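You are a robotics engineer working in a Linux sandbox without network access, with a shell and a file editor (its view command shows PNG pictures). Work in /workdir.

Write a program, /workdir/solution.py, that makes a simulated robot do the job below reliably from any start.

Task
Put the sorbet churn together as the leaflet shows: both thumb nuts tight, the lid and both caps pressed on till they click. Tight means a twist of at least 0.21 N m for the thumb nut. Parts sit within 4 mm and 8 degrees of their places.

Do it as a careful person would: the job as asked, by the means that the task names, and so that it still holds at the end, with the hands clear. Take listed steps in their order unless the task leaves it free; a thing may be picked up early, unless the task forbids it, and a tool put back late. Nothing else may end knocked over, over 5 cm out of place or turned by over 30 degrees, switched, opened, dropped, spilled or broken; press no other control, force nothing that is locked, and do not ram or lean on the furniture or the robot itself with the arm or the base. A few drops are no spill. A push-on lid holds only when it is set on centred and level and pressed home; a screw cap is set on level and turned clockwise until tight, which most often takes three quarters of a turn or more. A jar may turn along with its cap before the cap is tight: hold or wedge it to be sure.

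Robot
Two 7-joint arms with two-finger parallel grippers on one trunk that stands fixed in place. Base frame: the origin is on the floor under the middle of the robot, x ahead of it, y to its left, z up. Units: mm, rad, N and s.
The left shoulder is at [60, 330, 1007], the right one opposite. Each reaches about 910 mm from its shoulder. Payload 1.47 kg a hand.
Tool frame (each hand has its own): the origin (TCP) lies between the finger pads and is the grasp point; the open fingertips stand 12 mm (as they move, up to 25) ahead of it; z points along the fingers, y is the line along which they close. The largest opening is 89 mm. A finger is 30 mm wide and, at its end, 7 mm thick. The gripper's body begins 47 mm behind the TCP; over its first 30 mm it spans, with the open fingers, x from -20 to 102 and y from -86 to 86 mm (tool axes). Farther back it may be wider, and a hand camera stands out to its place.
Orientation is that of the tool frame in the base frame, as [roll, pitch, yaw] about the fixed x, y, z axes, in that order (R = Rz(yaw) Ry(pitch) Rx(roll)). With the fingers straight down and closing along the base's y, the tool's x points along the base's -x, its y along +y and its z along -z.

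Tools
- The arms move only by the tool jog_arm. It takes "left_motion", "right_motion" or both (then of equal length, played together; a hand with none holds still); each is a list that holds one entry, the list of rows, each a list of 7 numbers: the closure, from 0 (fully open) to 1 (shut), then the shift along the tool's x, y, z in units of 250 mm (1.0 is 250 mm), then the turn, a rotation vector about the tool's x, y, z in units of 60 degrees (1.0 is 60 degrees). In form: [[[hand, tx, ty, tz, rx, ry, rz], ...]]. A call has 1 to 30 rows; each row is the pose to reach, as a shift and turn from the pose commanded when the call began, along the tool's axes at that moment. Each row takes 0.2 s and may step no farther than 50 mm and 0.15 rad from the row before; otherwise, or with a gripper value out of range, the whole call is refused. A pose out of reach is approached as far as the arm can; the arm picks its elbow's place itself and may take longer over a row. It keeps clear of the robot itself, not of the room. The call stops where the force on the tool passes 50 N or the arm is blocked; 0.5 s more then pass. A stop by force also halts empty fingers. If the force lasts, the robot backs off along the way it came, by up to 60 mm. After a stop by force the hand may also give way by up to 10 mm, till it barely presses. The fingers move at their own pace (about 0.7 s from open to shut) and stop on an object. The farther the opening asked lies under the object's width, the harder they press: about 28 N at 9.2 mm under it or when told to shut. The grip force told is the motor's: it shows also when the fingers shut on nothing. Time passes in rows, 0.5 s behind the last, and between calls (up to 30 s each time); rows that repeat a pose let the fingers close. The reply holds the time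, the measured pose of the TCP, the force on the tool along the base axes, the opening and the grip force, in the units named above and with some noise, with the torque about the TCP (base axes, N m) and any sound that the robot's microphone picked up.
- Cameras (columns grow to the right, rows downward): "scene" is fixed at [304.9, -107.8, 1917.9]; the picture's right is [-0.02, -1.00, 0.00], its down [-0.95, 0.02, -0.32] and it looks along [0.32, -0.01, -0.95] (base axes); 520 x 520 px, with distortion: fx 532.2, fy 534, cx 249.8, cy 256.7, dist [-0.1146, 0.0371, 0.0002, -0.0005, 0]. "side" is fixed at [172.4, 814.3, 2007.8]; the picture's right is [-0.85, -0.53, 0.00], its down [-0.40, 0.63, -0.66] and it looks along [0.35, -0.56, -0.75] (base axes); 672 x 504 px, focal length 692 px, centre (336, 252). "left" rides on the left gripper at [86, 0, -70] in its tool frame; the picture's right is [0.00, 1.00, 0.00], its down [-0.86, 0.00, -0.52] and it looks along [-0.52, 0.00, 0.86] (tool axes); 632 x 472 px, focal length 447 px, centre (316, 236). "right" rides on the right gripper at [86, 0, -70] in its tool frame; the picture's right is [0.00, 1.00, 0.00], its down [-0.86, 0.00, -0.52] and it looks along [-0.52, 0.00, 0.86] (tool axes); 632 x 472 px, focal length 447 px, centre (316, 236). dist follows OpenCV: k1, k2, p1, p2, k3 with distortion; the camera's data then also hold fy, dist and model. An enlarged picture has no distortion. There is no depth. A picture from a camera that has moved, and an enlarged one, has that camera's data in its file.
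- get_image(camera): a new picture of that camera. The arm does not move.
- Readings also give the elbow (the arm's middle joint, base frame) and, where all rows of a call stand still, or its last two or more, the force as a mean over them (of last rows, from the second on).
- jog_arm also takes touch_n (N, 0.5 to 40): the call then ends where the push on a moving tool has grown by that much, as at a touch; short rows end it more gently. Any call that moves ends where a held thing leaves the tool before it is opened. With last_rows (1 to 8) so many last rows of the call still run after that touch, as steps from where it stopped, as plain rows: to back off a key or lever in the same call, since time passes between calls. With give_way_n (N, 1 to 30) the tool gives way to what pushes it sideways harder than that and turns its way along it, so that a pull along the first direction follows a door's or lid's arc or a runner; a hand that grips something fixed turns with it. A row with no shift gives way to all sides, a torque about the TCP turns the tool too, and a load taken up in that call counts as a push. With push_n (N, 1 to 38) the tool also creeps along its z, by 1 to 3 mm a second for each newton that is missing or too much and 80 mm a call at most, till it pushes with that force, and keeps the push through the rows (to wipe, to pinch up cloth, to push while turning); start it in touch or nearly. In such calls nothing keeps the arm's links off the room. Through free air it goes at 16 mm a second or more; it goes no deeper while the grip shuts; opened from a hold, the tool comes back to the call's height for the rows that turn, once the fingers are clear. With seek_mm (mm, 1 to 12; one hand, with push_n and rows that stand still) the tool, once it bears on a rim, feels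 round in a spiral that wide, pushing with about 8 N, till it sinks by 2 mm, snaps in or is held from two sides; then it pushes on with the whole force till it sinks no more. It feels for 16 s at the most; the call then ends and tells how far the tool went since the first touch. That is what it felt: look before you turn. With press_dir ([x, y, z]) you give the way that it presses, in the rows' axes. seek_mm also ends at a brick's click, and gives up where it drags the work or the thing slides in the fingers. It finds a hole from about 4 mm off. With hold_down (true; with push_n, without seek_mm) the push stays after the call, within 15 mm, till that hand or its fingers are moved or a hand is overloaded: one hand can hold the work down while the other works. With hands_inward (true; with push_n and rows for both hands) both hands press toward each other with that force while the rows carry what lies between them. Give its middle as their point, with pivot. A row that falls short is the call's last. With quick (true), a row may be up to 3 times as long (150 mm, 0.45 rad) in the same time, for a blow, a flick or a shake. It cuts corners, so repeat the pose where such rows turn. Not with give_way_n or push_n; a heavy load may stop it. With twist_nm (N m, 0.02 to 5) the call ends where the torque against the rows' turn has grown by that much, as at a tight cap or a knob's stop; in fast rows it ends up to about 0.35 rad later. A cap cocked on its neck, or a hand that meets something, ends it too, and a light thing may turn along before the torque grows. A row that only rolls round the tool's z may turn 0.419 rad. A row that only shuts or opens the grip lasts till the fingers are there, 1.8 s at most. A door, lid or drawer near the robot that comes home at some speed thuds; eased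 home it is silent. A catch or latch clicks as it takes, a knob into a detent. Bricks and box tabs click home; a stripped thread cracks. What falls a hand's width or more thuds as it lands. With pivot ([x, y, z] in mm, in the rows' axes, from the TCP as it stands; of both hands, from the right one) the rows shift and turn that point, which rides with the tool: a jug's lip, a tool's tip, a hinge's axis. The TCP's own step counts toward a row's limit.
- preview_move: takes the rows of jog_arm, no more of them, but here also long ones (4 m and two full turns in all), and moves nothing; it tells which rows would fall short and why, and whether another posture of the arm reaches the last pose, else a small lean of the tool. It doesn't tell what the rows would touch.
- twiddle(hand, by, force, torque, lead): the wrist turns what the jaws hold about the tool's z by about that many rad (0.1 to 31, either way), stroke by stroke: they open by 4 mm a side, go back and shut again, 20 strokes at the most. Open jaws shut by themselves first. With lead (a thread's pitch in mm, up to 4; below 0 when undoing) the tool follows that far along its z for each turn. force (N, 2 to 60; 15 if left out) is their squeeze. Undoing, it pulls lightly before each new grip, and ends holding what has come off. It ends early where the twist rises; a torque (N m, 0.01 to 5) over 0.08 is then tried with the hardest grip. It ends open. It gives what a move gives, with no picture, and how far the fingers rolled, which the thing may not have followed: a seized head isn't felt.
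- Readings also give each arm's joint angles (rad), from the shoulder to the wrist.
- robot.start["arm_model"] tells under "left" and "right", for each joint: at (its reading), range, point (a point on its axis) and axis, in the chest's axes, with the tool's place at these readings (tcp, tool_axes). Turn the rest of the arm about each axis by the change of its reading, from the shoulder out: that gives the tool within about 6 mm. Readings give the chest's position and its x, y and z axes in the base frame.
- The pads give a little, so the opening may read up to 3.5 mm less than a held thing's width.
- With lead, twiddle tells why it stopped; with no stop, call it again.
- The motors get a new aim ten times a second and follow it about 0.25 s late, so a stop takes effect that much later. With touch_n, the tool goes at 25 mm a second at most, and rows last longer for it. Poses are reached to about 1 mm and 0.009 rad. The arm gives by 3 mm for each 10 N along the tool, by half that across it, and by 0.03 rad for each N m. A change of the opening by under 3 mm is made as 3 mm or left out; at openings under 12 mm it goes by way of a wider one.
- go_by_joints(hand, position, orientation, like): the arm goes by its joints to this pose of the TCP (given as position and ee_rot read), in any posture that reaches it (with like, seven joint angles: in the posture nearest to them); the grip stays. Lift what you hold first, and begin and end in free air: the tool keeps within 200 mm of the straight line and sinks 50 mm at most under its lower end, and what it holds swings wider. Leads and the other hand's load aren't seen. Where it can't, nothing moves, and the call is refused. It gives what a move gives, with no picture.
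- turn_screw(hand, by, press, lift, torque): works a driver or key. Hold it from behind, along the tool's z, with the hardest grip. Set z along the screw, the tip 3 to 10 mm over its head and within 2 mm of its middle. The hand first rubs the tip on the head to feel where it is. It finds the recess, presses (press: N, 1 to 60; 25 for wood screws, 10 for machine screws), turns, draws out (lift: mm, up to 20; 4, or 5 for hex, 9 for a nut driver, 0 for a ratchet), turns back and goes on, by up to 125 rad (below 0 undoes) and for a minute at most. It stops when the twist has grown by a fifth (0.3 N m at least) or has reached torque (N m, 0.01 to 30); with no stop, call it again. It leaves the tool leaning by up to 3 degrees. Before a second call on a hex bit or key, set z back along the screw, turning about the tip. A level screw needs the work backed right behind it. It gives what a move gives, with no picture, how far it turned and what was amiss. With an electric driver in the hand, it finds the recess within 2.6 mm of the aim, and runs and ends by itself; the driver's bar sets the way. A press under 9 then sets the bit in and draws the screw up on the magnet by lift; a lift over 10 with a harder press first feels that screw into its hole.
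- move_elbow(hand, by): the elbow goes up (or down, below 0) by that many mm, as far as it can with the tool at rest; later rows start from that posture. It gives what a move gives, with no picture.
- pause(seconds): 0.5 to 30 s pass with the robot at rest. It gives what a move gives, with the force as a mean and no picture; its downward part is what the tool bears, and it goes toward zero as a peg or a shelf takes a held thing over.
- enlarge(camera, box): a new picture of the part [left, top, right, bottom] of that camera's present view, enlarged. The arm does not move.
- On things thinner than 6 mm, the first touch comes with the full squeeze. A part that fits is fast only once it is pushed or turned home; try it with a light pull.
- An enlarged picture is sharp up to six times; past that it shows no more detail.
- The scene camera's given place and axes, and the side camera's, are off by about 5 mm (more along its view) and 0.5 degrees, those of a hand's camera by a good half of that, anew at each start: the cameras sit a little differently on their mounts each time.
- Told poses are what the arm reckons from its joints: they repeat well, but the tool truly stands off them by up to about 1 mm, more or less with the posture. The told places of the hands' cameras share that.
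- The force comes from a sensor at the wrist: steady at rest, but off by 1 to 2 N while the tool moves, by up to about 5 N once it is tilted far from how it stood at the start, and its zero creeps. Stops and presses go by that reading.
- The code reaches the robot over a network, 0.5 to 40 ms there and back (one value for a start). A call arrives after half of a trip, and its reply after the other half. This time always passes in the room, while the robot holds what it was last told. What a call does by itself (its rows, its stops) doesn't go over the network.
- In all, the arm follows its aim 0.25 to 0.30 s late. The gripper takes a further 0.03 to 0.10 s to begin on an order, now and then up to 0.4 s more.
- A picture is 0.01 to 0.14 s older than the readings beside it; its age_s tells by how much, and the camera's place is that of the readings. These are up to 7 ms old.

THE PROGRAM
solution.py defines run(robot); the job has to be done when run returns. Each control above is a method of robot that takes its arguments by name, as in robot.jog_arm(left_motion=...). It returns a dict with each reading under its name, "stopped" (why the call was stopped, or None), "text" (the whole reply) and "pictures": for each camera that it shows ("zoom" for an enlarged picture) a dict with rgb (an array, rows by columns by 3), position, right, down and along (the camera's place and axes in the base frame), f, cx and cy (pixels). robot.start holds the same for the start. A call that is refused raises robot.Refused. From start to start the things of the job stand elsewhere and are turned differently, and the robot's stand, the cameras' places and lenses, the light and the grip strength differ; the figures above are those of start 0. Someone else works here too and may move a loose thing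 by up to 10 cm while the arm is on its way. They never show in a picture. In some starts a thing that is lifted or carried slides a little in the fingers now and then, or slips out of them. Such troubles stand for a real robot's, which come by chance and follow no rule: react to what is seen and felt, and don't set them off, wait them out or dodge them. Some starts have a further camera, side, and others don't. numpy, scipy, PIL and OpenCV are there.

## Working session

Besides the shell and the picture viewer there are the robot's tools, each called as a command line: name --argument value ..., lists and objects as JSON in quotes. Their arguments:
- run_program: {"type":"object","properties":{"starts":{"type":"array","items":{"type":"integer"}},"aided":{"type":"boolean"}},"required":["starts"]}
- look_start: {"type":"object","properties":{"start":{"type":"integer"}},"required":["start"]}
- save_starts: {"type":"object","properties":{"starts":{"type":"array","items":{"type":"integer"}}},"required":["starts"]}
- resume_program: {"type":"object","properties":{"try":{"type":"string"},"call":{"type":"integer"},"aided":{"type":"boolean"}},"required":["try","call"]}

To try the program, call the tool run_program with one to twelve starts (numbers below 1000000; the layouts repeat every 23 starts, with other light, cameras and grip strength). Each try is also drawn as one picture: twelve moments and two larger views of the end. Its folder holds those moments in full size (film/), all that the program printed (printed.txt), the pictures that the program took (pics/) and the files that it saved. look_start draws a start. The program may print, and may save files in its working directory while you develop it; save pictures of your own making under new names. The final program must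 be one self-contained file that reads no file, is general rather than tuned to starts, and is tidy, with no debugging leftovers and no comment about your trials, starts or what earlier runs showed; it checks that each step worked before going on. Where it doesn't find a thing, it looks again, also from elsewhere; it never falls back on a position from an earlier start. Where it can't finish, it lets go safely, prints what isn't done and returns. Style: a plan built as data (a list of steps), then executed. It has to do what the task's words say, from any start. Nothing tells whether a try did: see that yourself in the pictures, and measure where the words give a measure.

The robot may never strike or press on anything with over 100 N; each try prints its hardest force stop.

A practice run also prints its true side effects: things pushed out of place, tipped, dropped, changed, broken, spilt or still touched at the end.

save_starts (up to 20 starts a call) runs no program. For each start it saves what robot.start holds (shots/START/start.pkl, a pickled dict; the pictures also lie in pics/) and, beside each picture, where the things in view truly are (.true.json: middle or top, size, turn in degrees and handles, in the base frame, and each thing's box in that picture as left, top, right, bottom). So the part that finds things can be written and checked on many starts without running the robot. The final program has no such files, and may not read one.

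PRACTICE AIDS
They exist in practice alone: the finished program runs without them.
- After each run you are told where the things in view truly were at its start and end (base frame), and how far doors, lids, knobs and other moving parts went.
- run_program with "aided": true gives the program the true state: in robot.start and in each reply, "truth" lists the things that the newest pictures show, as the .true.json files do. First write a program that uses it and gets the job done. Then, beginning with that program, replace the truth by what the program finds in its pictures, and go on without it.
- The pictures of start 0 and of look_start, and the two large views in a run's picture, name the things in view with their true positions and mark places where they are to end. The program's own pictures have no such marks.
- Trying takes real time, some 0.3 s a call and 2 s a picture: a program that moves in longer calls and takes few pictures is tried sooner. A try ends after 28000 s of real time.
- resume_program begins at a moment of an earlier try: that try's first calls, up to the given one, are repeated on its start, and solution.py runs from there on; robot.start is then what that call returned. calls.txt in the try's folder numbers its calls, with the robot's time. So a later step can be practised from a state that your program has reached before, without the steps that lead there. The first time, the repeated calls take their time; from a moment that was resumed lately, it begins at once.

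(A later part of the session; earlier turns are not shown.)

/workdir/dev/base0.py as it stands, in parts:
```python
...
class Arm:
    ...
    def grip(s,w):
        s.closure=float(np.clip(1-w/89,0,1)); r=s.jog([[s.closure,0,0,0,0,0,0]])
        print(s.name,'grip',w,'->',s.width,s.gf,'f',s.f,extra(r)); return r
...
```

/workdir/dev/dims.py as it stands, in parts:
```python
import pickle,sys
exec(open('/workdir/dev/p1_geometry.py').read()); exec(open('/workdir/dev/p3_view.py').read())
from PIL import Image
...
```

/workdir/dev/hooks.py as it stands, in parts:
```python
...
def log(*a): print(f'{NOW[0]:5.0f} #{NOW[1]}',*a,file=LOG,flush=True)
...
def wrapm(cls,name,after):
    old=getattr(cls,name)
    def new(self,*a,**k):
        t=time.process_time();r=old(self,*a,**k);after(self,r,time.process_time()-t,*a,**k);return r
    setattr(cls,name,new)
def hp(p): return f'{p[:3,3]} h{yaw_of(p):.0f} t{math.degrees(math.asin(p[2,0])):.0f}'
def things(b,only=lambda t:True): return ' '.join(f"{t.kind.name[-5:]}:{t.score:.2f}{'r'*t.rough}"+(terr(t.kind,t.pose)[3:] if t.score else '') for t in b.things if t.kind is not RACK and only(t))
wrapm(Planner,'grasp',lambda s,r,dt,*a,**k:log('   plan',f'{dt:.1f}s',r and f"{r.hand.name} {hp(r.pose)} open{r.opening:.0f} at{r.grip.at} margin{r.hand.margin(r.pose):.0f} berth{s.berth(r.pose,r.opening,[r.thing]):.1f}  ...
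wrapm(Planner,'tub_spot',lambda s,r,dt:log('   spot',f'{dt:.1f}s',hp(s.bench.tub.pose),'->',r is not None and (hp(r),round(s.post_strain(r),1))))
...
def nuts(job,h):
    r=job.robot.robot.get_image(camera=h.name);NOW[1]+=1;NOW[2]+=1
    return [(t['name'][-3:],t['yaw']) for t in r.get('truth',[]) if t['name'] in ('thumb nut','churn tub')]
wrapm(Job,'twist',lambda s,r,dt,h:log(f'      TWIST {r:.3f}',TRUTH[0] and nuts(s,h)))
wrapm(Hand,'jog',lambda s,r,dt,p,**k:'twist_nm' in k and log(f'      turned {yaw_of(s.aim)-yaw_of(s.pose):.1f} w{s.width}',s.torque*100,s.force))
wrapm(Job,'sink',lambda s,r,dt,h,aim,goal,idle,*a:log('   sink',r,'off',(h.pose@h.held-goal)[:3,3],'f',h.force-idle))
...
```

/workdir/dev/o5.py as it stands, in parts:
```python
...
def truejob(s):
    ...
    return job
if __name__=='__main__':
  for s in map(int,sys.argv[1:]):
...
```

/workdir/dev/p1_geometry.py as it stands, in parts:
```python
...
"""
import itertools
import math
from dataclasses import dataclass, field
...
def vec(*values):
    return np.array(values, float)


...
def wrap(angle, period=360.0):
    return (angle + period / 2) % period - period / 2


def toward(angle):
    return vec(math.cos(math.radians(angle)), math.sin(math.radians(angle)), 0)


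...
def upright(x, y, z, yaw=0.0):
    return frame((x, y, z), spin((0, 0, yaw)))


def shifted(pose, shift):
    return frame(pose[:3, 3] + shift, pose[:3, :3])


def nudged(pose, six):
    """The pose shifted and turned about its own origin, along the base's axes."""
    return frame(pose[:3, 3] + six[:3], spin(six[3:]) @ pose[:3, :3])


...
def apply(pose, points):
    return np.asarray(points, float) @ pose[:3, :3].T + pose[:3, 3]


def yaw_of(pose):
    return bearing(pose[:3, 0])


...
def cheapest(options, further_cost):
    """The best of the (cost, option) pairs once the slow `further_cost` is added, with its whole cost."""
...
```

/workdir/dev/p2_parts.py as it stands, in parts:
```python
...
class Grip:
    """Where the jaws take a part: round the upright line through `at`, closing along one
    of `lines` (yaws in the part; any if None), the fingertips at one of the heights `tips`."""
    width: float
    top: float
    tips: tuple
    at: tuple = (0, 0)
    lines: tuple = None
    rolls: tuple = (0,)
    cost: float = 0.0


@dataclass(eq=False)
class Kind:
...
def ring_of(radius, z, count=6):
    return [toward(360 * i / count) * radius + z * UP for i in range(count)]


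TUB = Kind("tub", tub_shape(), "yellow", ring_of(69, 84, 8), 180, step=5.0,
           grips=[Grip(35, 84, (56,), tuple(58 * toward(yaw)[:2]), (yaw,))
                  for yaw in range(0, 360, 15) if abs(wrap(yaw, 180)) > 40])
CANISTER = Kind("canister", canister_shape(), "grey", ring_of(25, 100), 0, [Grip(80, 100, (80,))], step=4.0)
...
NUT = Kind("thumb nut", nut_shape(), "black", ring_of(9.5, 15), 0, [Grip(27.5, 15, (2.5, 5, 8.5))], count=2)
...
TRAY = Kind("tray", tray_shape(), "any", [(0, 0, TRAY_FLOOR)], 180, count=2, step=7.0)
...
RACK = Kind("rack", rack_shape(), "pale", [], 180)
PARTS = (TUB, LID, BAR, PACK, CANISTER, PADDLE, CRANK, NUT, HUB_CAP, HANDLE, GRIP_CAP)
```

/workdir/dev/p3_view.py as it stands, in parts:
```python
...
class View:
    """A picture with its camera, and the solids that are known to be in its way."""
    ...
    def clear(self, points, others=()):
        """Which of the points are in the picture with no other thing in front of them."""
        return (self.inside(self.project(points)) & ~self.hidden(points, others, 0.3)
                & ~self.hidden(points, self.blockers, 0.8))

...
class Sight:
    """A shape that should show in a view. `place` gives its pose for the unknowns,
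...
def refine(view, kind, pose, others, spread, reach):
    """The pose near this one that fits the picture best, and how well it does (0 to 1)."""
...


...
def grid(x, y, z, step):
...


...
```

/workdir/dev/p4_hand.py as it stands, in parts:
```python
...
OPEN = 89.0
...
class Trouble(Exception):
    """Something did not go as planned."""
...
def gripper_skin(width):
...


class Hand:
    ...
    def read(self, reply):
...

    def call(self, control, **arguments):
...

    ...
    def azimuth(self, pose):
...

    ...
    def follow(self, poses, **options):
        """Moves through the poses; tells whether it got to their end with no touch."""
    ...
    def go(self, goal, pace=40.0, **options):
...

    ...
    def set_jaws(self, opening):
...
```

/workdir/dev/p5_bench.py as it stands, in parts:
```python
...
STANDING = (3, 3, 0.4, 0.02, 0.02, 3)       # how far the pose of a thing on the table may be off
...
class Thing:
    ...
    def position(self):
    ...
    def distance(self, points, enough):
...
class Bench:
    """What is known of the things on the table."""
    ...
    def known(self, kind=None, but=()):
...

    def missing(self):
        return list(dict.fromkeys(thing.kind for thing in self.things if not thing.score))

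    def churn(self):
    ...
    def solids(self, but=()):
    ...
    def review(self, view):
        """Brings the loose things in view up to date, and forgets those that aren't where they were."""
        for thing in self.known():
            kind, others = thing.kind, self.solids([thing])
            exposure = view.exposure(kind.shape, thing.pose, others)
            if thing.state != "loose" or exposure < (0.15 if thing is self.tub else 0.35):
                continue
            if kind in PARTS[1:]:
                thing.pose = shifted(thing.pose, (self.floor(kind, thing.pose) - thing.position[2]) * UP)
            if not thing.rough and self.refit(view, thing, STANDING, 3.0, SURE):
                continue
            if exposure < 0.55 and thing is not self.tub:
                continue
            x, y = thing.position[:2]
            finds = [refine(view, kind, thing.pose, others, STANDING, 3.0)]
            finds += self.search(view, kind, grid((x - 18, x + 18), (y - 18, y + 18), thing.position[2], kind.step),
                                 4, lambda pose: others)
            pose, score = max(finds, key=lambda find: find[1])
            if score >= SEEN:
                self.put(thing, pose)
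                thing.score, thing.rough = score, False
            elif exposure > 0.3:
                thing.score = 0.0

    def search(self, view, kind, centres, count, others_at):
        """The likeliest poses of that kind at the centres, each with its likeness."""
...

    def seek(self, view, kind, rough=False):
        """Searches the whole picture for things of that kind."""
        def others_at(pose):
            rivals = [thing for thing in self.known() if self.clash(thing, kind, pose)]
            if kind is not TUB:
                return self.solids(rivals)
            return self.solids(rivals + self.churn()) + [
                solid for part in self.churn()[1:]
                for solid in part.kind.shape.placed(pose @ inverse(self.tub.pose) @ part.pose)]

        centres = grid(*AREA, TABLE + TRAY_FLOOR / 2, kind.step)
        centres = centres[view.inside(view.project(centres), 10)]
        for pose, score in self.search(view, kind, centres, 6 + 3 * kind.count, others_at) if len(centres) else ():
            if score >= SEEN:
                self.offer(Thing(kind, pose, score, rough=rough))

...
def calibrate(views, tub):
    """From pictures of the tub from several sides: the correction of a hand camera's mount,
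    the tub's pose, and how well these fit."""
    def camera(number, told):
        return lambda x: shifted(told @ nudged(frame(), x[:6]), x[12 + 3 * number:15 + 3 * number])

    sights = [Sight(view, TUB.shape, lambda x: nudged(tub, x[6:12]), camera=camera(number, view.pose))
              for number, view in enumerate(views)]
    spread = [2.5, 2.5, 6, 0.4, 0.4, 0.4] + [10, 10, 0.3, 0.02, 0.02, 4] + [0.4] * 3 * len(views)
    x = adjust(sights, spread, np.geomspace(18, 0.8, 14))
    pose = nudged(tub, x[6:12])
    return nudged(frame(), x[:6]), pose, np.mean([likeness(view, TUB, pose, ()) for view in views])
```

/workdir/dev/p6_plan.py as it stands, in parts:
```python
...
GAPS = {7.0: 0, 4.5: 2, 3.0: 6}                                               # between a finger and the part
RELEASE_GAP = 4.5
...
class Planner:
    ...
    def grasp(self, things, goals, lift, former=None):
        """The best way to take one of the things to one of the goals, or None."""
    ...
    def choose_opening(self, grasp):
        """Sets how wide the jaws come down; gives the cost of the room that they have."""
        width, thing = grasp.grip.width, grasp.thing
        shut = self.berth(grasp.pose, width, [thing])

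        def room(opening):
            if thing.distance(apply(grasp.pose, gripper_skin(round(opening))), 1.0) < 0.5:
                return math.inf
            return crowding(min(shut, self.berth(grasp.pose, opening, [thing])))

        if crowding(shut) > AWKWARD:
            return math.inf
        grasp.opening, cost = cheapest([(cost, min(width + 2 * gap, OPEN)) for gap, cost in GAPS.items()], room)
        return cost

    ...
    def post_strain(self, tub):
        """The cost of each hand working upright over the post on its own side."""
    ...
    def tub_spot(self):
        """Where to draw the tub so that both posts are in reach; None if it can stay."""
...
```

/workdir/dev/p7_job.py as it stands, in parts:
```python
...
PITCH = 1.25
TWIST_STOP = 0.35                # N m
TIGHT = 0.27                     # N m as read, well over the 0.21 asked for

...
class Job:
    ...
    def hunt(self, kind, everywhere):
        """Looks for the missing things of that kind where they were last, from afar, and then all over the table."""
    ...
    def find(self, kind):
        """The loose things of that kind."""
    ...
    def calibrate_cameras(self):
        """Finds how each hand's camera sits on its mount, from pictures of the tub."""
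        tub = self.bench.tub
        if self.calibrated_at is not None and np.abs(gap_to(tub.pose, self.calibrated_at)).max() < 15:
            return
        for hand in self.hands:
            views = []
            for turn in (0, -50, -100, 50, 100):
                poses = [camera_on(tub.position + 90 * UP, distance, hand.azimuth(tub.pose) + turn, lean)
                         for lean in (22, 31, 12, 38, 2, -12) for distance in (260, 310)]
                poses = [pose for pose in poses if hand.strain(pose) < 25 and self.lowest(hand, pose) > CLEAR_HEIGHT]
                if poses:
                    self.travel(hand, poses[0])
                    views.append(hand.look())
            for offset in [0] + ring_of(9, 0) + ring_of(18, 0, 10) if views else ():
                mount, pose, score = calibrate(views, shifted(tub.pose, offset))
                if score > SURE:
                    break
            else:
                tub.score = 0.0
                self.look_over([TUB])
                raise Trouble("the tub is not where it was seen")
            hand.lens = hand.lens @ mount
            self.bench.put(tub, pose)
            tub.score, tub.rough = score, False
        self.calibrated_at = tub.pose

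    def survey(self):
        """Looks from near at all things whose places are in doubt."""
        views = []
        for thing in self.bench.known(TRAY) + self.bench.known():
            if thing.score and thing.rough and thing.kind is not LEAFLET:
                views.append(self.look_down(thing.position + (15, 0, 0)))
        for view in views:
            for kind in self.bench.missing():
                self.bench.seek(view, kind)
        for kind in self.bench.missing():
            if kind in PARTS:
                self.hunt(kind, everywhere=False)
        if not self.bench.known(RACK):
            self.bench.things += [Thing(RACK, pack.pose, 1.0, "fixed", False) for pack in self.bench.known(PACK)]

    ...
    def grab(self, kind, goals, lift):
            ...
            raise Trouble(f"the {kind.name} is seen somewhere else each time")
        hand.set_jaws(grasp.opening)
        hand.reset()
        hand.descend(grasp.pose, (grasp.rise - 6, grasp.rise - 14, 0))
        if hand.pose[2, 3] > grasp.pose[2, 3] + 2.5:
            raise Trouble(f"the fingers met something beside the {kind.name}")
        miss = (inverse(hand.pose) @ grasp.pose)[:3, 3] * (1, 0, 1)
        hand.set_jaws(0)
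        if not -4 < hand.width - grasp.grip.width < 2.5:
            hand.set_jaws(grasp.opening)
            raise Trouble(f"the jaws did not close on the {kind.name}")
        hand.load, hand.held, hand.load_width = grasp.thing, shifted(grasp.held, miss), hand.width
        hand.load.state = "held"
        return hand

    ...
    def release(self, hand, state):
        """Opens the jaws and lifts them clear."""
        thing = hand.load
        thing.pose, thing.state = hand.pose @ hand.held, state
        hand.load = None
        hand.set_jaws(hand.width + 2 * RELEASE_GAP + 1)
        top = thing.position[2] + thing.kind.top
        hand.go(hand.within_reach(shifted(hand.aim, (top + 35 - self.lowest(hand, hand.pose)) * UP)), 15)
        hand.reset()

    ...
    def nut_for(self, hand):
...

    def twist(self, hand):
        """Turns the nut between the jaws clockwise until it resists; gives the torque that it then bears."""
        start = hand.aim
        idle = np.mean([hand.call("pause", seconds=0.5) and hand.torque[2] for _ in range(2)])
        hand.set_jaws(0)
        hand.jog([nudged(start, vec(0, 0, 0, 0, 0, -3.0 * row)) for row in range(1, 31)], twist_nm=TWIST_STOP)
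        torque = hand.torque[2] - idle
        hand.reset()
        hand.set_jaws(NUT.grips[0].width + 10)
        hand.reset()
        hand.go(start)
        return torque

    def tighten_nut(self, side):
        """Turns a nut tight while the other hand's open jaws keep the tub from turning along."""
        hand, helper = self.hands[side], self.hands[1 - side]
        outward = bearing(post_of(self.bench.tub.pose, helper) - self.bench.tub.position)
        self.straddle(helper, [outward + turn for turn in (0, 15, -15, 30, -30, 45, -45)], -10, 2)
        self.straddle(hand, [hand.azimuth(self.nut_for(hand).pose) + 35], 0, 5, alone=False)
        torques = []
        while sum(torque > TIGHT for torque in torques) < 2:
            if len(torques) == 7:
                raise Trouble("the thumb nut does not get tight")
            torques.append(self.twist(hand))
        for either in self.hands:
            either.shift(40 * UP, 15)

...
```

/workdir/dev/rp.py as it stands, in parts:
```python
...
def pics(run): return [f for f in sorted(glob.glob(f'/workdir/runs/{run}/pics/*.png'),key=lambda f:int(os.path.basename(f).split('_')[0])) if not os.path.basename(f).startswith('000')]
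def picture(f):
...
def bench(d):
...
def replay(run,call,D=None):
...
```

View /workdir/dev/t.png

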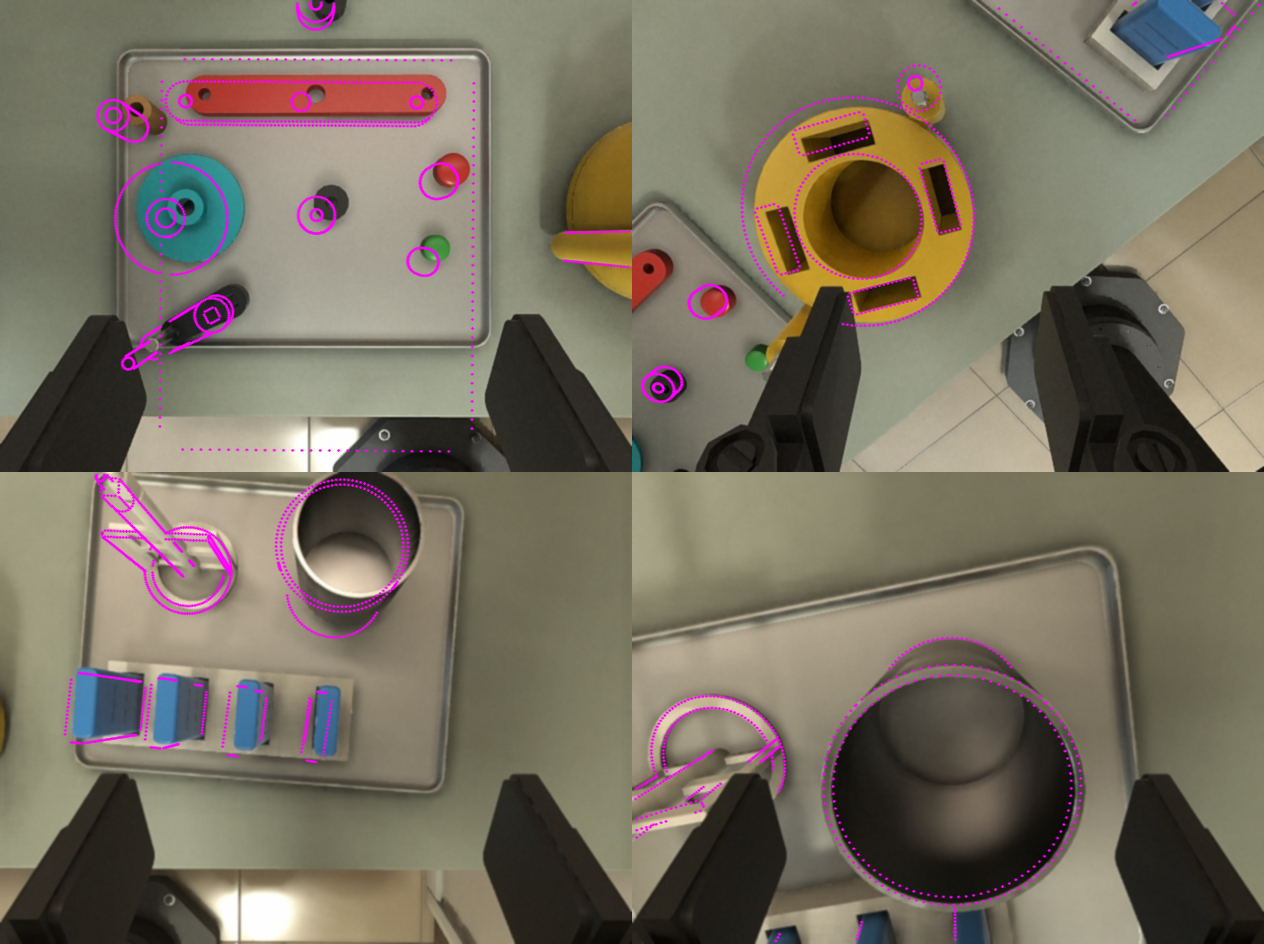

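```bash
cd /workdir/dev
python3 - <<'E'
s=open('p1_geometry.py').read()
s=s.replace("import itertools\n","import copy\nimport itertools\n")
open('p1_geometry.py','w').write(s)

s=open('p2_parts.py').read()
s=s.replace('''    cost: float = 0.0

''','''    cost: float = 0.0
    spare: float = 0.0       # more room that the jaws need on each side

''')
s=s.replace("grips=[Grip(35, 84, (56,), tuple(58 * toward(yaw)[:2]), (yaw,))","grips=[Grip(38, 84, (60,), tuple(56 * toward(yaw)[:2]), (yaw,), spare=4)")
open('p2_parts.py','w').write(s)

s=open('p5_bench.py').read()
s=s.replace('''    def missing(self):
        return list(dict.fromkeys(thing.kind for thing in self.things if not thing.score))
''','''    def missing(self, or_rough=False):
        return list(dict.fromkeys(thing.kind for thing in self.things if not thing.score or or_rough and thing.rough))
''')
s=s.replace('''            x, y = thing.position[:2]
            finds = [refine(view, kind, thing.pose, others, STANDING, 3.0)]
            finds += self.search(view, kind, grid((x - 18, x + 18), (y - 18, y + 18), thing.position[2], kind.step),
                                 4, lambda pose: others)
            pose, score = max(finds, key=lambda find: find[1])
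''','''            pose, score = self.search_near(view, thing)[0]
''')
s=s.replace('''            elif exposure > 0.3:
                thing.score = 0.0
''','''            elif exposure > 0.3 and (thing.rough or kind in PARTS):
                thing.score = 0.0
''')
s=s.replace('''    def seek(self, view, kind, rough=False):''','''    def search_near(self, view, thing, span=20):
        """Poses near a thing's own with their likeness, the best first."""
        (x, y, z), others = thing.position, self.solids([thing])
        centres = grid((x - span, x + span), (y - span, y + span), z, thing.kind.step)
        finds = [refine(view, thing.kind, thing.pose, others, STANDING, 3.0)]
        return sorted(finds + self.search(view, thing.kind, centres, 4, lambda pose: others), key=lambda find: -find[1])

    def seek(self, view, kind, rough=False):''')
s=s.replace('''    sights = [Sight(view, TUB.shape,''','''    views = [copy.copy(view) for view in views]
    sights = [Sight(view, TUB.shape,''')
open('p5_bench.py','w').write(s)

s=open('p6_plan.py').read()
s=s.replace("grasp.opening, cost = cheapest([(cost, min(width + 2 * gap, OPEN)) for gap, cost in GAPS.items()], room)",
"openings = [(cost, min(width + 2 * (gap + grasp.grip.spare), OPEN)) for gap, cost in GAPS.items()]\n        grasp.opening, cost = cheapest(openings, room)")
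open('p6_plan.py','w').write(s)

s=open('p7_job.py').read()
s=s.replace('''            for offset in [0] + ring_of(9, 0) + ring_of(18, 0, 10) if views else ():
                mount, pose, score = calibrate(views, shifted(tub.pose, offset))
''','''            for start in (pose for view in views for pose, _ in self.bench.search_near(view, tub, 30)[:2]):
                mount, pose, score = calibrate(views, start)
''')
old=s[s.index("        for view in views:\n            for kind in self.bench.missing():"):s.index("        if not self.bench.known(RACK):")]
new='''        for kind in (TRAY, *PARTS):
            for view in views:
                if kind in self.bench.missing(or_rough=True):
                    self.bench.seek(view, kind)
                    self.bench.review(view)
        for kind in PARTS:
            self.hunt(kind, everywhere=False)
'''
s=s.replace(old,new)
s=s.replace("if not -4 < hand.width - grasp.grip.width < 2.5:","if not -4 < hand.width - grasp.grip.width < 2.5 + grasp.grip.spare:")
s=s.replace("hand.set_jaws(hand.width + 2 * RELEASE_GAP + 1)","hand.set_jaws(hand.width + 2 * (RELEASE_GAP + thing.kind.grips[0].spare) + 1)")
old=s[s.index("    def twist(self, hand):"):s.index("    def tighten_nut")]
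new='''    def twist(self, hand):
        """Turns the nut between the open jaws clockwise; tells whether it then bore the torque that is wanted."""
        start, firm = hand.aim, 0
        idle = np.mean([hand.call("pause", seconds=0.5)[f"{hand.name}_ft_torque"][2] for _ in range(4)])
        hand.set_jaws(0)
        for _ in range(24):
            hand.follow([nudged(hand.aim, vec(0, 0, 0, 0, 0, -4))])
            firm += hand.torque[2] - idle > TIGHT
            if firm == 3:
                break
        hand.set_jaws(NUT.grips[0].width + 10)
        hand.go(start)
        return firm == 3

'''
s=s.replace(old,new)
old=s[s.index("        torques = []\n        while sum("):s.index("        for either in self.hands:")]
new='''        if not any(self.twist(hand) for _ in range(3)):
            raise Trouble("the thumb nut does not get tight")
'''
s=s.replace(old,new)
s=s.replace("TWIST_STOP = 0.35                # N m\nTIGHT = 0.27                     # N m as read, well over the 0.21 asked for","TIGHT = 0.28                     # N m as read, well over the 0.21 asked for")
s=s.replace("[hand.azimuth(self.nut_for(hand).pose) + 35]","[hand.azimuth(self.nut_for(hand).pose) + 40]")
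open('p7_job.py','w').write(s)

s=open('hooks.py').read()
s=s.replace("log(f'      TWIST {r:.3f}',TRUTH[0] and nuts(s,h)))","(log(f'      TWIST {r}',' '.join(TQ),TRUTH[0] and nuts(s,h)),TQ.clear()))")
s=s.replace("wrapm(Hand,'jog',lambda s,r,dt,p,**k:'twist_nm' in k and log(f'      turned {yaw_of(s.aim)-yaw_of(s.pose):.1f} w{s.width}',s.torque*100,s.force))",
"TQ=[];import sys\nwrapm(Hand,'follow',lambda s,r,dt,p,**k:sys._getframe(2).f_code.co_name=='twist' and TQ.append(f'{s.torque[2]*100:.0f}/{s.width:.0f}'))")
s=s.replace("at{r.grip.at}","at{vec(*r.grip.at)}")
open('hooks.py','w').write(s)
E
./build.sh hooks.py
cat > t.py <<'E'
exec(open('/workdir/dev/rp.py').read())
exec(open('/workdir/dev/o5.py').read().split("if __name__")[0].split('\n',1)[1])
for s in (2,5,9,19,15):
    job=truejob(s);b=job.bench;P=job.planner;spot=P.tub_spot();g=P.grasp([b.tub],[spot],0)
    print(s,hp(g.pose),g.opening,g.hand.name,b.tub.distance(apply(g.pose,gripper_skin(round(g.opening))),9))
# calibration from the rough start
P=pics('019_start5');views=[View(picture(p)) for p in P[1:4]]
b=Bench();b.tub.pose=upright(678-11.8,-17+12.3,740,109);b.tub.score=1;t=time.time()
for p,sc in b.search_near(views[0],b.tub,30)[:2]:
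    m,q,s2=calibrate(views,p);print(p[:3,3],sc,m[:3,3],q[:3,3],s2,time.time()-t)
# tray in the hand view
for run,c in (('019_start0',47),('019_start0',50),('019_start5',44)):
    view,b,a,v=replay(run,c);t=time.time();a.seek(view,TRAY);print([(x.position,yaw_of(x.pose),x.score,x.rough) for x in a.known(TRAY)],time.time()-t)
E
python3 t.py
```

```text
1951 ../solution.py
2 h46 t18 60.0 right 1.2379391335381342
5 h-26 t18 60.0 left 1.2379391335381342
9 h19 t18 60.0 right 7.268314375215823
19 h16 t18 60.0 left 7.268314375215844
15 h10 t18 60.0 right 7.268314375215901
[678.11 -18.09 740.22] 0.7320847511291504 [0.7  1.35 1.58] [677.63 -17.41 740.22] 0.9534931182861328 2.9529595375061035
[677.86 -18.24 740.27] 0.6733681559562683 [-0.26  0.24  1.54] [677.55 -17.44 740.27] 0.7063305179278055 4.216120719909668
[(array([690.16, 170.49, 740.  ]), 90.15379910508962, 1.0, False), (array([ 704.34, -419.6 ,  739.97]), 85.87565157479398, 1.0, False)] 9.717696189880371
[(array([690.16, 170.49, 740.  ]), 90.15379910508962, 1.0, False), (array([ 704.34, -419.6 ,  739.97]), 85.87565157479398, 1.0, False)] 9.7195463180542
[(array([721.85, 252.16, 740.01]), 0.3896347789809463, 0.626572847366333, False), (array([ 699.06, -309.88,  740.06]), 102.32732121253032, 0.8640000224113464, True)] 9.399759292602539
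```

```bash
cd /workdir/dev; python3 - <<'E'
s=open('p2_parts.py').read()
s=s.replace("if abs(wrap(yaw, 180)) > 40])","if abs(wrap(yaw, 180)) > 50])")
open('p2_parts.py','w').write(s)
s=open('p5_bench.py').read()
s=s.replace('''    def missing(self, or_rough=False):
        return list(dict.fromkeys(thing.kind for thing in self.things if not thing.score or or_rough and thing.rough))
''','''    def missing(self):
        return list(dict.fromkeys(thing.kind for thing in self.things if not thing.score))

    def doubtful(self, kind):
        return any(thing.kind is kind and thing.state == "loose" and (thing.rough or thing.score < 0.85)
                   for thing in self.things)
''')
open('p5_bench.py','w').write(s)
s=open('p7_job.py').read()
s=s.replace('''                if kind in self.bench.missing(or_rough=True):
                    self.bench.seek(view, kind)
                    self.bench.review(view)
''','''                if self.bench.doubtful(kind):
                    self.bench.seek(view, kind)
                    self.bench.review(view)
''')
open('p7_job.py','w').write(s)
E
./build.sh hooks.py; cat > t.py <<'E'
exec(open('/workdir/dev/rp.py').read())
exec(open('/workdir/dev/o5.py').read().split("if __name__")[0].split('\n',1)[1])
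for s in range(20):
    job=truejob(s);b=job.bench;P=job.planner;spot=P.tub_spot()
    if spot is None: continue
    g=P.grasp([b.tub],[spot],0)
    print(s,b.tub.position[:2],round(yaw_of(b.tub.pose)),spot[:2,3],round(yaw_of(spot)),round(P.post_strain(spot)),g and (hp(g.pose),g.opening,g.hand.name,round(b.tub.distance(apply(g.pose,gripper_skin(round(g.opening))),9),1)))
E
python3 t.py
```

```text
1955 ../solution.py
0 [ 627. -128.] -148 [ 607. -118.] -90 0 ('h2 t12', 60.0, 'right', np.float64(8.3))
1 [758.  32.] 82 [658.  22.] 90 0 ('h-68 t18', 60.0, 'left', np.float64(5.7))
2 [648. -65.] -179 [648. -65.] 110 0 ('h16 t18', 60.0, 'left', np.float64(7.3))
3 [669.  61.] -178 [659.  31.] -100 0 ('h-13 t18', 60.0, 'right', np.float64(7.3))
4 [758.  13.] 177 [668.   3.] 90 0 ('h12 t24', 60.0, 'left', np.float64(7.3))
5 [678. -17.] -71 [658. -17.] -90 0 ('h-41 t18', 60.0, 'left', np.float64(5.7))
6 [644. -13.] 27 [644. -23.] 90 0 ('h12 t18', 60.0, 'right', np.float64(7.3))
7 [679. -69.] 9 [639. -69.] 90 0 ('h9 t18', 60.0, 'right', np.float64(7.3))
8 [702. -26.] -171 [652. -26.] -90 0 ('h-6 t18', 60.0, 'right', np.float64(7.3))
9 [ 717. -195.] -176 [ 627. -145.] 130 0 ('h19 t18', 60.0, 'right', np.float64(7.3))
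10 [ 633. -137.] -173 [ 633. -137.] 130 0 ('h22 t18', 60.0, 'left', np.float64(7.3))
12 [682.  43.] -157 [662.  33.] -100 0 ('h8 t18', 60.0, 'right', np.float64(7.3))
13 [ 654. -131.] -171 [ 634. -121.] 120 0 ('h39 t18', 60.0, 'right', np.float64(5.7))
15 [682. -56.] 10 [642. -56.] 90 0 ('h10 t18', 60.0, 'right', np.float64(7.3))
16 [699. -80.] 89 [629. -80.] 90 0 ('h-61 t18', 60.0, 'left', np.float64(5.7))
17 [730.  -9.] -87 [660. -19.] -90 0 ('h-57 t18', 60.0, 'left', np.float64(5.7))
18 [697.  32.] 170 [657.  22.] 90 0 ('h5 t18', 60.0, 'left', np.float64(7.3))
19 [665. -33.] -14 [655. -13.] -90 0 ('h16 t18', 60.0, 'left', np.float64(7.3))
```

run_program --starts '[0,5,9,18]' --aided true

```text
start 0: the program ran to its end; ended at 3478 s after 930 calls; force stops 0; side effects: none; picture: runs/020_start0/film.png
truly, at the start (base frame, mm): churn tub middle [627.0, -128.0, 818.0], turned -148.0 degrees; steel canister middle [749.0, -482.0, 794.0], turned -94.0 degrees; freezer pack middle [645.0, -314.0, 790.0], turned -4.0 degrees; freezer pack middle [642.0, -364.0, 790.0], turned -4.0 degrees; freezer pack middle [639.0, -414.0, 790.0], turned -4.0 degrees; freezer pack middle [635.0, -464.0, 790.0], turned -4.0 degrees; churn paddle middle [758.0, -357.0, 821.0], turned -94.0 degrees; cross bar middle [770.0, 160.0, 750.0], turned -90.0 degrees; crank middle [598.0, 121.0, 772.0], turned -115.0 degrees; wooden grip middle [678.0, 125.0, 762.0], turned 126.0 degrees; canister lid middle [657.0, 259.0, 755.0], turned 63.0 degrees; thumb nut middle [710.0, 170.0, 751.0], turned -90.0 degrees; thumb nut middle [852.0, 209.0, 747.0], turned -135.0 degrees; red hub cap middle [710.0, 52.0, 751.0], turned -90.0 degrees; green grip cap middle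 [648.0, 65.0, 751.0], turned -90.0 degrees
truly, at the end (base frame, mm): churn tub middle [602.0, -115.0, 818.0], turned -93.0 degrees; steel canister middle [602.0, -116.0, 804.0], turned -22.0 degrees; freezer pack middle [642.0, -78.0, 800.0], turned -48.0 degrees; freezer pack middle [639.0, -155.0, 800.0], turned -139.0 degrees; freezer pack middle [561.0, -152.0, 800.0], turned 131.0 degrees; freezer pack middle [565.0, -74.0, 800.0], turned -138.0 degrees; churn paddle middle [602.0, -115.0, 835.0], turned -92.0 degrees; cross bar middle [602.0, -114.0, 878.0], turned -93.0 degrees; crank middle [598.0, 121.0, 772.0], turned -115.0 degrees; wooden grip middle [678.0, 125.0, 762.0], turned 126.0 degrees; canister lid middle [602.0, -116.0, 859.0], turned -12.0 degrees; thumb nut middle [597.0, -203.0, 891.0], turned -130.0 degrees; thumb nut middle [606.0, -27.0, 891.0], turned -167.0 degrees; red hub cap middle [710.0, 52.0, 751.0], turned -90.0 degrees; green grip cap middle [648.0, 65.0, 751.0], turned -90.0 degrees
left thumb nut onto its stud: the thumb nut is not in its seat
right thumb nut run down: the thumb nut is not on its post
right thumb nut run down: the thumb nut does not run down
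right thumb nut run down: the thumb nut does not run down
right thumb nut run down: the thumb nut does not run down
Not done: right thumb nut run down; right thumb nut tight; left thumb nut tight; crank onto the paddle; red cap pressed onto the hub; wooden grip onto the pin; green cap pressed onto the pin; hands clear

start 5: the program ran to its end; ended at 1456 s after 711 calls; force stops 0; side effects: none; picture: runs/020_start5/film.png
truly, at the start (base frame, mm): churn tub middle [678.0, -17.0, 818.0], turned -71.0 degrees; steel canister middle [786.0, -382.0, 794.0], turned -78.0 degrees; freezer pack middle [639.0, -250.0, 790.0], turned 12.0 degrees; freezer pack middle [650.0, -299.0, 790.0], turned 12.0 degrees; freezer pack middle [660.0, -348.0, 790.0], turned 12.0 degrees; freezer pack middle [671.0, -397.0, 790.0], turned 12.0 degrees; churn paddle middle [759.0, -260.0, 821.0], turned -78.0 degrees; cross bar middle [770.0, 260.0, 750.0], turned -90.0 degrees; crank middle [595.0, 349.0, 772.0], turned 117.0 degrees; wooden grip middle [751.0, 392.0, 762.0], turned 106.0 degrees; canister lid middle [680.0, 360.0, 755.0], turned -90.0 degrees; thumb nut middle [684.0, 248.0, 751.0], turned 165.0 degrees; thumb nut middle [846.0, 249.0, 747.0], turned -85.0 degrees; red hub cap middle [710.0, 152.0, 751.0], turned -90.0 degrees; green grip cap middle [648.0, 165.0, 751.0], turned -90.0 degrees; baking tray middle [724.0, -334.0, 753.0], turned -78.0 degrees
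truly, at the end (base frame, mm): churn tub middle [660.0, -24.0, 818.0], turned -93.0 degrees; steel canister middle [660.0, -24.0, 804.0], turned -36.0 degrees; freezer pack middle [696.0, -65.0, 800.0], turned 42.0 degrees; freezer pack middle [618.0, -60.0, 800.0], turned 132.0 degrees; freezer pack middle [701.0, 12.0, 800.0], turned 132.0 degrees; freezer pack middle [624.0, 17.0, 800.0], turned 42.0 degrees; churn paddle middle [660.0, -24.0, 835.0], turned -92.0 degrees; cross bar middle [660.0, -24.0, 878.0], turned -93.0 degrees; crank middle [661.0, 1.0, 913.0], turned 88.0 degrees; wooden grip middle [662.0, 29.0, 912.0], turned 83.0 degrees; canister lid middle [660.0, -24.0, 859.0], turned -123.0 degrees; thumb nut middle [665.0, 64.0, 891.0], turned 123.0 degrees; thumb nut middle [655.0, -112.0, 891.0], turned -114.0 degrees; red hub cap middle [660.0, -24.0, 910.0], turned -48.0 degrees; green grip cap middle [662.0, 29.0, 939.0], turned -90.0 degrees
The churn is put together.

start 9: the program ran to its end; ended at 1623 s after 777 calls; force stops 0; side effects: none; picture: runs/020_start9/film.png
truly, at the start (base frame, mm): churn tub middle [717.0, -195.0, 818.0], turned -176.0 degrees; steel canister middle [789.0, -516.0, 794.0], turned -71.0 degrees; freezer pack middle [627.0, -403.0, 790.0], turned 19.0 degrees; freezer pack middle [644.0, -450.0, 790.0], turned 19.0 degrees; freezer pack middle [660.0, -498.0, 790.0], turned 19.0 degrees; freezer pack middle [677.0, -545.0, 790.0], turned 19.0 degrees; churn paddle middle [747.0, -398.0, 821.0], turned -71.0 degrees; cross bar middle [792.0, 118.0, 750.0], turned -87.0 degrees; crank middle [609.0, 127.0, 772.0], turned -100.0 degrees; wooden grip middle [620.0, 237.0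, 762.0], turned -115.0 degrees; canister lid middle [696.0, 213.0, 755.0], turned -87.0 degrees; thumb nut middle [733.0, 75.0, 751.0], turned -66.0 degrees; thumb nut middle [777.0, 254.0, 751.0], turned -42.0 degrees; red hub cap middle [738.0, 7.0, 751.0], turned -87.0 degrees; green grip cap middle [676.0, 16.0, 751.0], turned -87.0 degrees; baking tray middle [709.0, 123.0, 746.0], turned -87.0 degrees
truly, at the end (base frame, mm): churn tub middle [629.0, -149.0, 818.0], turned 132.0 degrees; steel canister middle [630.0, -149.0, 804.0], turned -74.0 degrees; freezer pack middle [684.0, -153.0, 800.0], turned 86.0 degrees; freezer pack middle [627.0, -204.0, 800.0], turned -4.0 degrees; freezer pack middle [634.0, -94.0, 800.0], turned 176.0 degrees; freezer pack middle [575.0, -146.0, 800.0], turned 87.0 degrees; churn paddle middle [631.0, -150.0, 835.0], turned -47.0 degrees; cross bar middle [630.0, -149.0, 878.0], turned -49.0 degrees; crank middle [614.0, -131.0, 913.0], turned 132.0 degrees; wooden grip middle [596.0, -110.0, 912.0], turned 171.0 degrees; canister lid middle [630.0, -149.0, 859.0], turned 180.0 degrees; thumb nut middle [571.0, -83.0, 891.0], turned -111.0 degrees; thumb nut middle [688.0, -215.0, 891.0], turned 179.0 degrees; red hub cap middle [631.0, -150.0, 910.0], turned -76.0 degrees; green grip cap middle [595.0, -110.0, 939.0], turned -87.0 degrees
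left thumb nut run down: the thumb nut is not on its post
The churn is put together.

start 18: the program ran to its end; ended at 1488 s after 733 calls; force stops 0; side effects: none; picture: runs/020_start18/film.png
truly, at the start (base frame, mm): churn tub middle [697.0, 32.0, 818.0], turned 170.0 degrees; steel canister middle [783.0, -326.0, 794.0], turned -74.0 degrees; freezer pack middle [629.0, -203.0, 790.0], turned 16.0 degrees; freezer pack middle [643.0, -251.0, 790.0], turned 16.0 degrees; freezer pack middle [656.0, -299.0, 790.0], turned 16.0 degrees; freezer pack middle [670.0, -348.0, 790.0], turned 16.0 degrees; churn paddle middle [750.0, -206.0, 821.0], turned -74.0 degrees; cross bar middle [770.0, 310.0, 750.0], turned -90.0 degrees; crank middle [609.0, 306.0, 772.0], turned 174.0 degrees; wooden grip middle [659.0, 254.0, 762.0], turned -130.0 degrees; canister lid middle [616.0, 410.0, 755.0], turned 34.0 degrees; thumb nut middle [849.0, 277.0, 747.0], turned -71.0 degrees; thumb nut middle [710.0, 260.0, 751.0], turned -90.0 degrees; red hub cap middle [710.0, 202.0, 751.0], turned -90.0 degrees; green grip cap middle [648.0, 215.0, 751.0], turned -90.0 degrees; baking tray middle [688.0, 320.0, 746.0], turned -90.0 degrees
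truly, at the end (base frame, mm): churn tub middle [658.0, 18.0, 818.0], turned 94.0 degrees; steel canister middle [658.0, 17.0, 804.0], turned -26.0 degrees; freezer pack middle [694.0, 58.0, 800.0], turned 139.0 degrees; freezer pack middle [699.0, -18.0, 800.0], turned 48.0 degrees; freezer pack middle [622.0, -24.0, 800.0], turned 139.0 degrees; freezer pack middle [616.0, 53.0, 800.0], turned 49.0 degrees; churn paddle middle [658.0, 17.0, 835.0], turned -86.0 degrees; cross bar middle [658.0, 18.0, 878.0], turned -86.0 degrees; crank middle [656.0, 42.0, 913.0], turned 93.0 degrees; wooden grip middle [655.0, 69.0, 912.0], turned 159.0 degrees; canister lid middle [658.0, 17.0, 859.0], turned -68.0 degrees; thumb nut middle [663.0, -70.0, 891.0], turned -124.0 degrees; thumb nut middle [652.0, 106.0, 891.0], turned -165.0 degrees; red hub cap middle [658.0, 17.0, 910.0], turned 153.0 degrees; green grip cap middle [655.0, 70.0, 939.0], turned -161.0 degrees
The churn is put together.
```

```bash
cd /workdir/runs; c(){ cut -c1-${1:-170}; }; grep -h "END\|TWIST" 020_start{5,9,18}/log.txt | c 300; echo ==0;  grep -A200 "LEFT THUMB NUT ONTO" 020_start0/log.txt | grep -v "plan\|sink\|grabbed\|touch\|s tub:" | head -64 | c; echo ==9; grep -B3 -A8 "TROUBLE" 020_start9/log.txt | c
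```

```text
 1191 #529       TWIST True 11/28 15/28 12/28 27/28 32/28 25/28 25/28 24/28 21/28 18/28 14/28 12/27 1/26 22/26 32/26 50/26 [('tub', -93.0), ('nut', 152.0), ('nut', -114.0)]
 1244 #569       TWIST True 8/28 14/28 18/28 21/28 22/28 21/28 16/28 12/27 0/26 18/26 30/26 37/26 43/26 [('tub', -93.0), ('nut', 123.0), ('nut', -114.0)]
 1456 #711 END (real 2460s cpu 194)
 1335 #591       TWIST True -7/26 11/26 15/26 23/26 25/26 32/26 34/26 40/26 [('tub', 132.0), ('nut', -108.0), ('nut', 179.0)]
 1389 #631       TWIST True 32/27 24/27 25/28 22/28 16/28 10/28 9/28 5/27 4/27 -5/26 28/26 38/26 37/27 [('tub', 132.0), ('nut', -111.0), ('nut', 179.0)]
 1623 #777 END (real 2654s cpu 233)
 1233 #564       TWIST True 10/26 11/26 18/26 15/26 27/26 34/26 34/26 50/26 [('tub', 94.0), ('nut', -123.0), ('nut', -145.0)]
 1278 #598       TWIST True -6/26 11/26 12/26 16/26 29/26 36/26 34/26 [('tub', 94.0), ('nut', -124.0), ('nut', -165.0)]
 1488 #733 END (real 2562s cpu 281)
==0
  807 #415 LEFT THUMB NUT ONTO ITS STUD (real 1418s cpu 181)
  810 #417       < move_elbow left hand out of reach, approached as far as the arm can: row 1
  842 #437    in grip 0.93 by [-3.3  0.2  2.  -0.  -1.6 -0.2] err[-1.4  1.3 -3.5]
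  851 #442    insert True off [ 0.2 -0.3  1.1] [610.6 -27.5 926.9] h-34 t20 w 26.9
  852 #443       < jog_arm heard: thud
  854 #446       refit thumb nut 0.04 by [ 0.9 -0.8 -0.   0.5  0.6  0. ] err[-39.6 -17.7 152.2] T180
  858 #449       refit thumb nut 0.12 by [ 0.6 -0.2 -0.   0.1  0.5  0. ] err[-40.1 -17.2 152.3] T180
  858 #449    TROUBLE the thumb nut is not in its seat
  890 #468       seek 1s b nut:0.64[0.7 2.2 0.5] T180 b nut:0.97[1.2 0.7 0.5]
  890 #468       seek 1s b nut:0.68[0.6 1.8 0.5] T180 b nut:0.97[1.2 0.7 0.5]
  890 #468       seek 1s b nut:0.68[0.6 1.8 0.5] T180 b nut:0.97[1.2 0.7 0.5]
  934 #488    in grip 0.86 by [-0.5  0.2  0.1 -0.  -0.1 -0. ] err[ 0.2  0.8 -0.9] T1
  943 #495    insert True off [ 0.   0.4 -1. ] [608.1 -22.6 923.2] h-63 t30 w 26.2
  946 #499       refit thumb nut 0.89 by [-0.1 -0.3 -0.1  0.4  0.1  0. ] err[-0.2  0.5  0.3]
  946 #499 LEFT THUMB NUT RUN DOWN (real 1616s cpu 206)
  958 #506    straddle left height 6.3 [609.9 -27.2 920.4] h-33 t0 [ 0.3  0.1 -0.2] err[ 0.   0.3 -1. ]
 1020 #507       < twiddle fingers rolled: 18.85 | strokes: 7
 1033 #514       refit tub 0.87 by [-0.3  1.   0.  -0.   0.  -0.5] err[0.6 0.4 0.2] yaw0.1
 1033 #514       LOST ['thumb nut']
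 1040 #517    straddle left height 3.0 [611.  -25.2 917.5] h-33 t-0 [-0.2 -0.2 -0.3] err[ 0.5  0.2 -0.3]
 1101 #518       < twiddle fingers rolled: 18.675 | strokes: 7
 1120 #528    straddle left height -0.7 [610.1 -25.3 913.7] h-33 t-0 [-0.4  0.  -0.4] err[ 0.6 -0.2  0.1]
 1131 #529       < twiddle fingers rolled: 0.017 | strokes: 2 | stopped: the twist at the wrist rose to the torque asked for
 1142 #538    straddle left height -0.8 [611.2 -25.  914. ] h-33 t-0 [-0.1  0.  -0.6] err[ 0.6 -0.3  0. ]
 1142 #538 RIGHT THUMB NUT ONTO ITS STUD (real 1924s cpu 212)
 1148 #543       seek 0s b nut:0.80[0.7 0.3 0.5] T180 b nut:0.89[ 0.8  0.2 -0.1]
 1178 #554       LOST ['thumb nut']
 1178 #554       seek 0s b nut:0.00 b nut:0.89[-0.   0.5  0.2]
 1188 #559       seek 1s b nut:0.80[ 1.4 -0.3  0.5] T180 b nut:0.89[0.5 0.6 0.1]
 1243 #581    in grip 0.92 by [-2.6  0.4  5.5 -0.1 -0.5 -0.3] err[ 0.8  0.7 -5. ] T177
 1243 #581       refit tub 0.82 by [ 1.1 -0.2 -0.2 -0.  -0.   0.1] err[1.3 0.6 0.4] yaw-0.5
 1250 #586    insert True off [-0.2 -0.2 -4.5] [ 588.  -199.6  924.3] h-4 t43 w 26.2
 1254 #590       refit thumb nut 0.37 by [-0.1 -0.2 -0.   0.1 -0.   0. ] err[-0.5 -0.5  7.6] T180
 1262 #596       refit thumb nut 0.61 by [ 1.   0.4 -0.  -0.3  0.6  0. ] err[-0.1 -0.8  7.5] T180
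 1262 #596 RIGHT THUMB NUT RUN DOWN (real 2103s cpu 240)
 1272 #603    straddle right height -5.7 [ 597.7 -201.2  908.8] h13 t0 [-0.7  0.7  0.8] err[-1.4 -1.  -6. ] T180
 1334 #604       < twiddle fingers rolled: 18.5 | strokes: 7
 1352 #614    straddle right height -4.9 [ 597.5 -201.3  909.5] h14 t-0 [-0.4  1.1  0.5] err[-1.2 -0.3 -4.2] T180
 1413 #615       < twiddle fingers rolled: 18.5 | strokes: 7
 1431 #625    straddle right height -4.2 [ 597.9 -200.7  910.1] h13 t0 [-0.4  1.8  0.6] err[ 0.3  0.6 -3.5] T180
 1492 #626       < twiddle fingers rolled: 18.5 | strokes: 7
 1510 #636    straddle right height -4.2 [ 597.8 -200.9  910.3] h13 t-0 [-0.8  1.3  0.7] err[ 0.4  0.7 -3.5] T180
 1572 #637       < twiddle fingers rolled: 18.5 | strokes: 7
 1590 #647    straddle right height -4.8 [ 597.4 -201.1  909.3] h14 t-0 [-0.4  1.5  0.5] err[-0.9 -0.4 -4.2] T180
 1652 #648       < twiddle fingers rolled: 18.5 | strokes: 7
 1670 #658    straddle right height -3.3 [ 597.7 -202.1  911.5] h13 t-0 [-0.5  1.8  0.8] err[-0.7  0.2 -2.7] T180
 1731 #659       < twiddle fingers rolled: 18.5 | strokes: 7
 1744 #666    TROUBLE the thumb nut is not on its post
 1775 #683    straddle right height -4.5 [ 597.6 -201.9  909.3] h14 t0 [-0.7  1.9  0.5] err[-0.5 -0.1 -4.1] T180
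 1836 #684       < twiddle fingers rolled: 18.5 | strokes: 7
 1854 #694    straddle right height -4.6 [ 597.  -201.4  909.9] h13 t0 [-0.5  1.4  0.7] err[-0.4 -1.1 -4.1] T180
 1914 #695       < twiddle fingers rolled: 18.5 | strokes: 7
 1933 #705    straddle right height -4.4 [ 597.4 -201.7  909.4] h13 t0 [-0.2  1.8  0.4] err[ 0.4 -0.1 -3.9] T180
 1995 #706       < twiddle fingers rolled: 18.5 | strokes: 7
 2013 #716    straddle right height -4.2 [ 597.3 -201.7  909.5] h13 t-0 [-0.7  1.4  0.7] err[-0.1  0.2 -3.8] T180
 2074 #717       < twiddle fingers rolled: 18.5 | strokes: 7
 2092 #727    straddle right height -4.4 [ 597.  -202.4  909.8] h13 t0 [-0.4  2.1  1. ] err[ 0.1 -0.2 -4. ] T180
 2153 #728       < twiddle fingers rolled: 18.5 | strokes: 7
 2171 #738    straddle right height -4.7 [ 597.1 -202.5  909.7] h14 t-0 [-0.3  1.7  0.8] err[-1.  -0.5 -4.3] T180
 2232 #739       < twiddle fingers rolled: 18.5 | strokes: 7
 2250 #749    straddle right height -4.5 [ 597.6 -202.3  909.3] h13 t-1 [-0.6  1.8  0.9] err[-0.7  0.9 -5.2] T180
 2312 #750       < twiddle fingers rolled: 18.5 | strokes: 7
 2320 #753    TROUBLE the thumb nut does not run down
 2352 #770    straddle right height -4.1 [ 597.3 -202.7  910.7] h14 t0 [0.  1.8 0.9] err[ 0.1 -0.2 -3.5] T180
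==9
  941 #428       < twiddle fingers rolled: 0.017 | strokes: 2 | stopped: the twist at the wrist rose to the torque asked for
  951 #437    straddle left height 2.0 [569.6 -86.4 915.7] h-39 t-0 [-0.1 -0.1  0.5] err[ 0.6 -2.7  2.1]
  962 #438       < twiddle fingers rolled: 0.0 | strokes: 2 | stopped: the twist at the wrist rose to the torque asked for
  968 #444    TROUBLE the thumb nut is not on its post
  980 #451       seek 2s tub:0.96[-1.1 -0.5 -0.5] yaw-0.5
  996 #459    straddle left height -0.1 [568.7 -84.8 913.5] h-39 t-0 [-0.3  0.   0.6] err[-0.6 -0.6 -0.1]
 1008 #460       < twiddle fingers rolled: 0.0 | strokes: 2 | stopped: the twist at the wrist rose to the torque asked for
 1018 #469    straddle left height -0.1 [568.6 -84.3 913.2] h-39 t0 [-0.2  0.   0.7] err[-0.6 -0.6 -0.1]
 1018 #469 RIGHT THUMB NUT ONTO ITS STUD (real 1738s cpu 197)
 1042 #486       seek 0s b cap:0.91[-1.1 -1.5  0.3]
 1042 #486     4s tub:0.96[-0.1 -0.5 -0.5] yaw-0.5 lid:0.94[-0.4 -1.1 -0.3] s bar:0.94[-1.  -0.3 -0.5] yaw-0.5  pack:1.00[-0.1 -0.4 -0.9] yaw-0.7  pack:0.68[-0.4 -0.7 -0.
 1042 #486    plan 0.7s left [773.2 245.8 781.9] h60 t36 open42 at[0. 0.] margin49 berth6.0 score0.79 err[-0.1 -1.9  0.5]
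```

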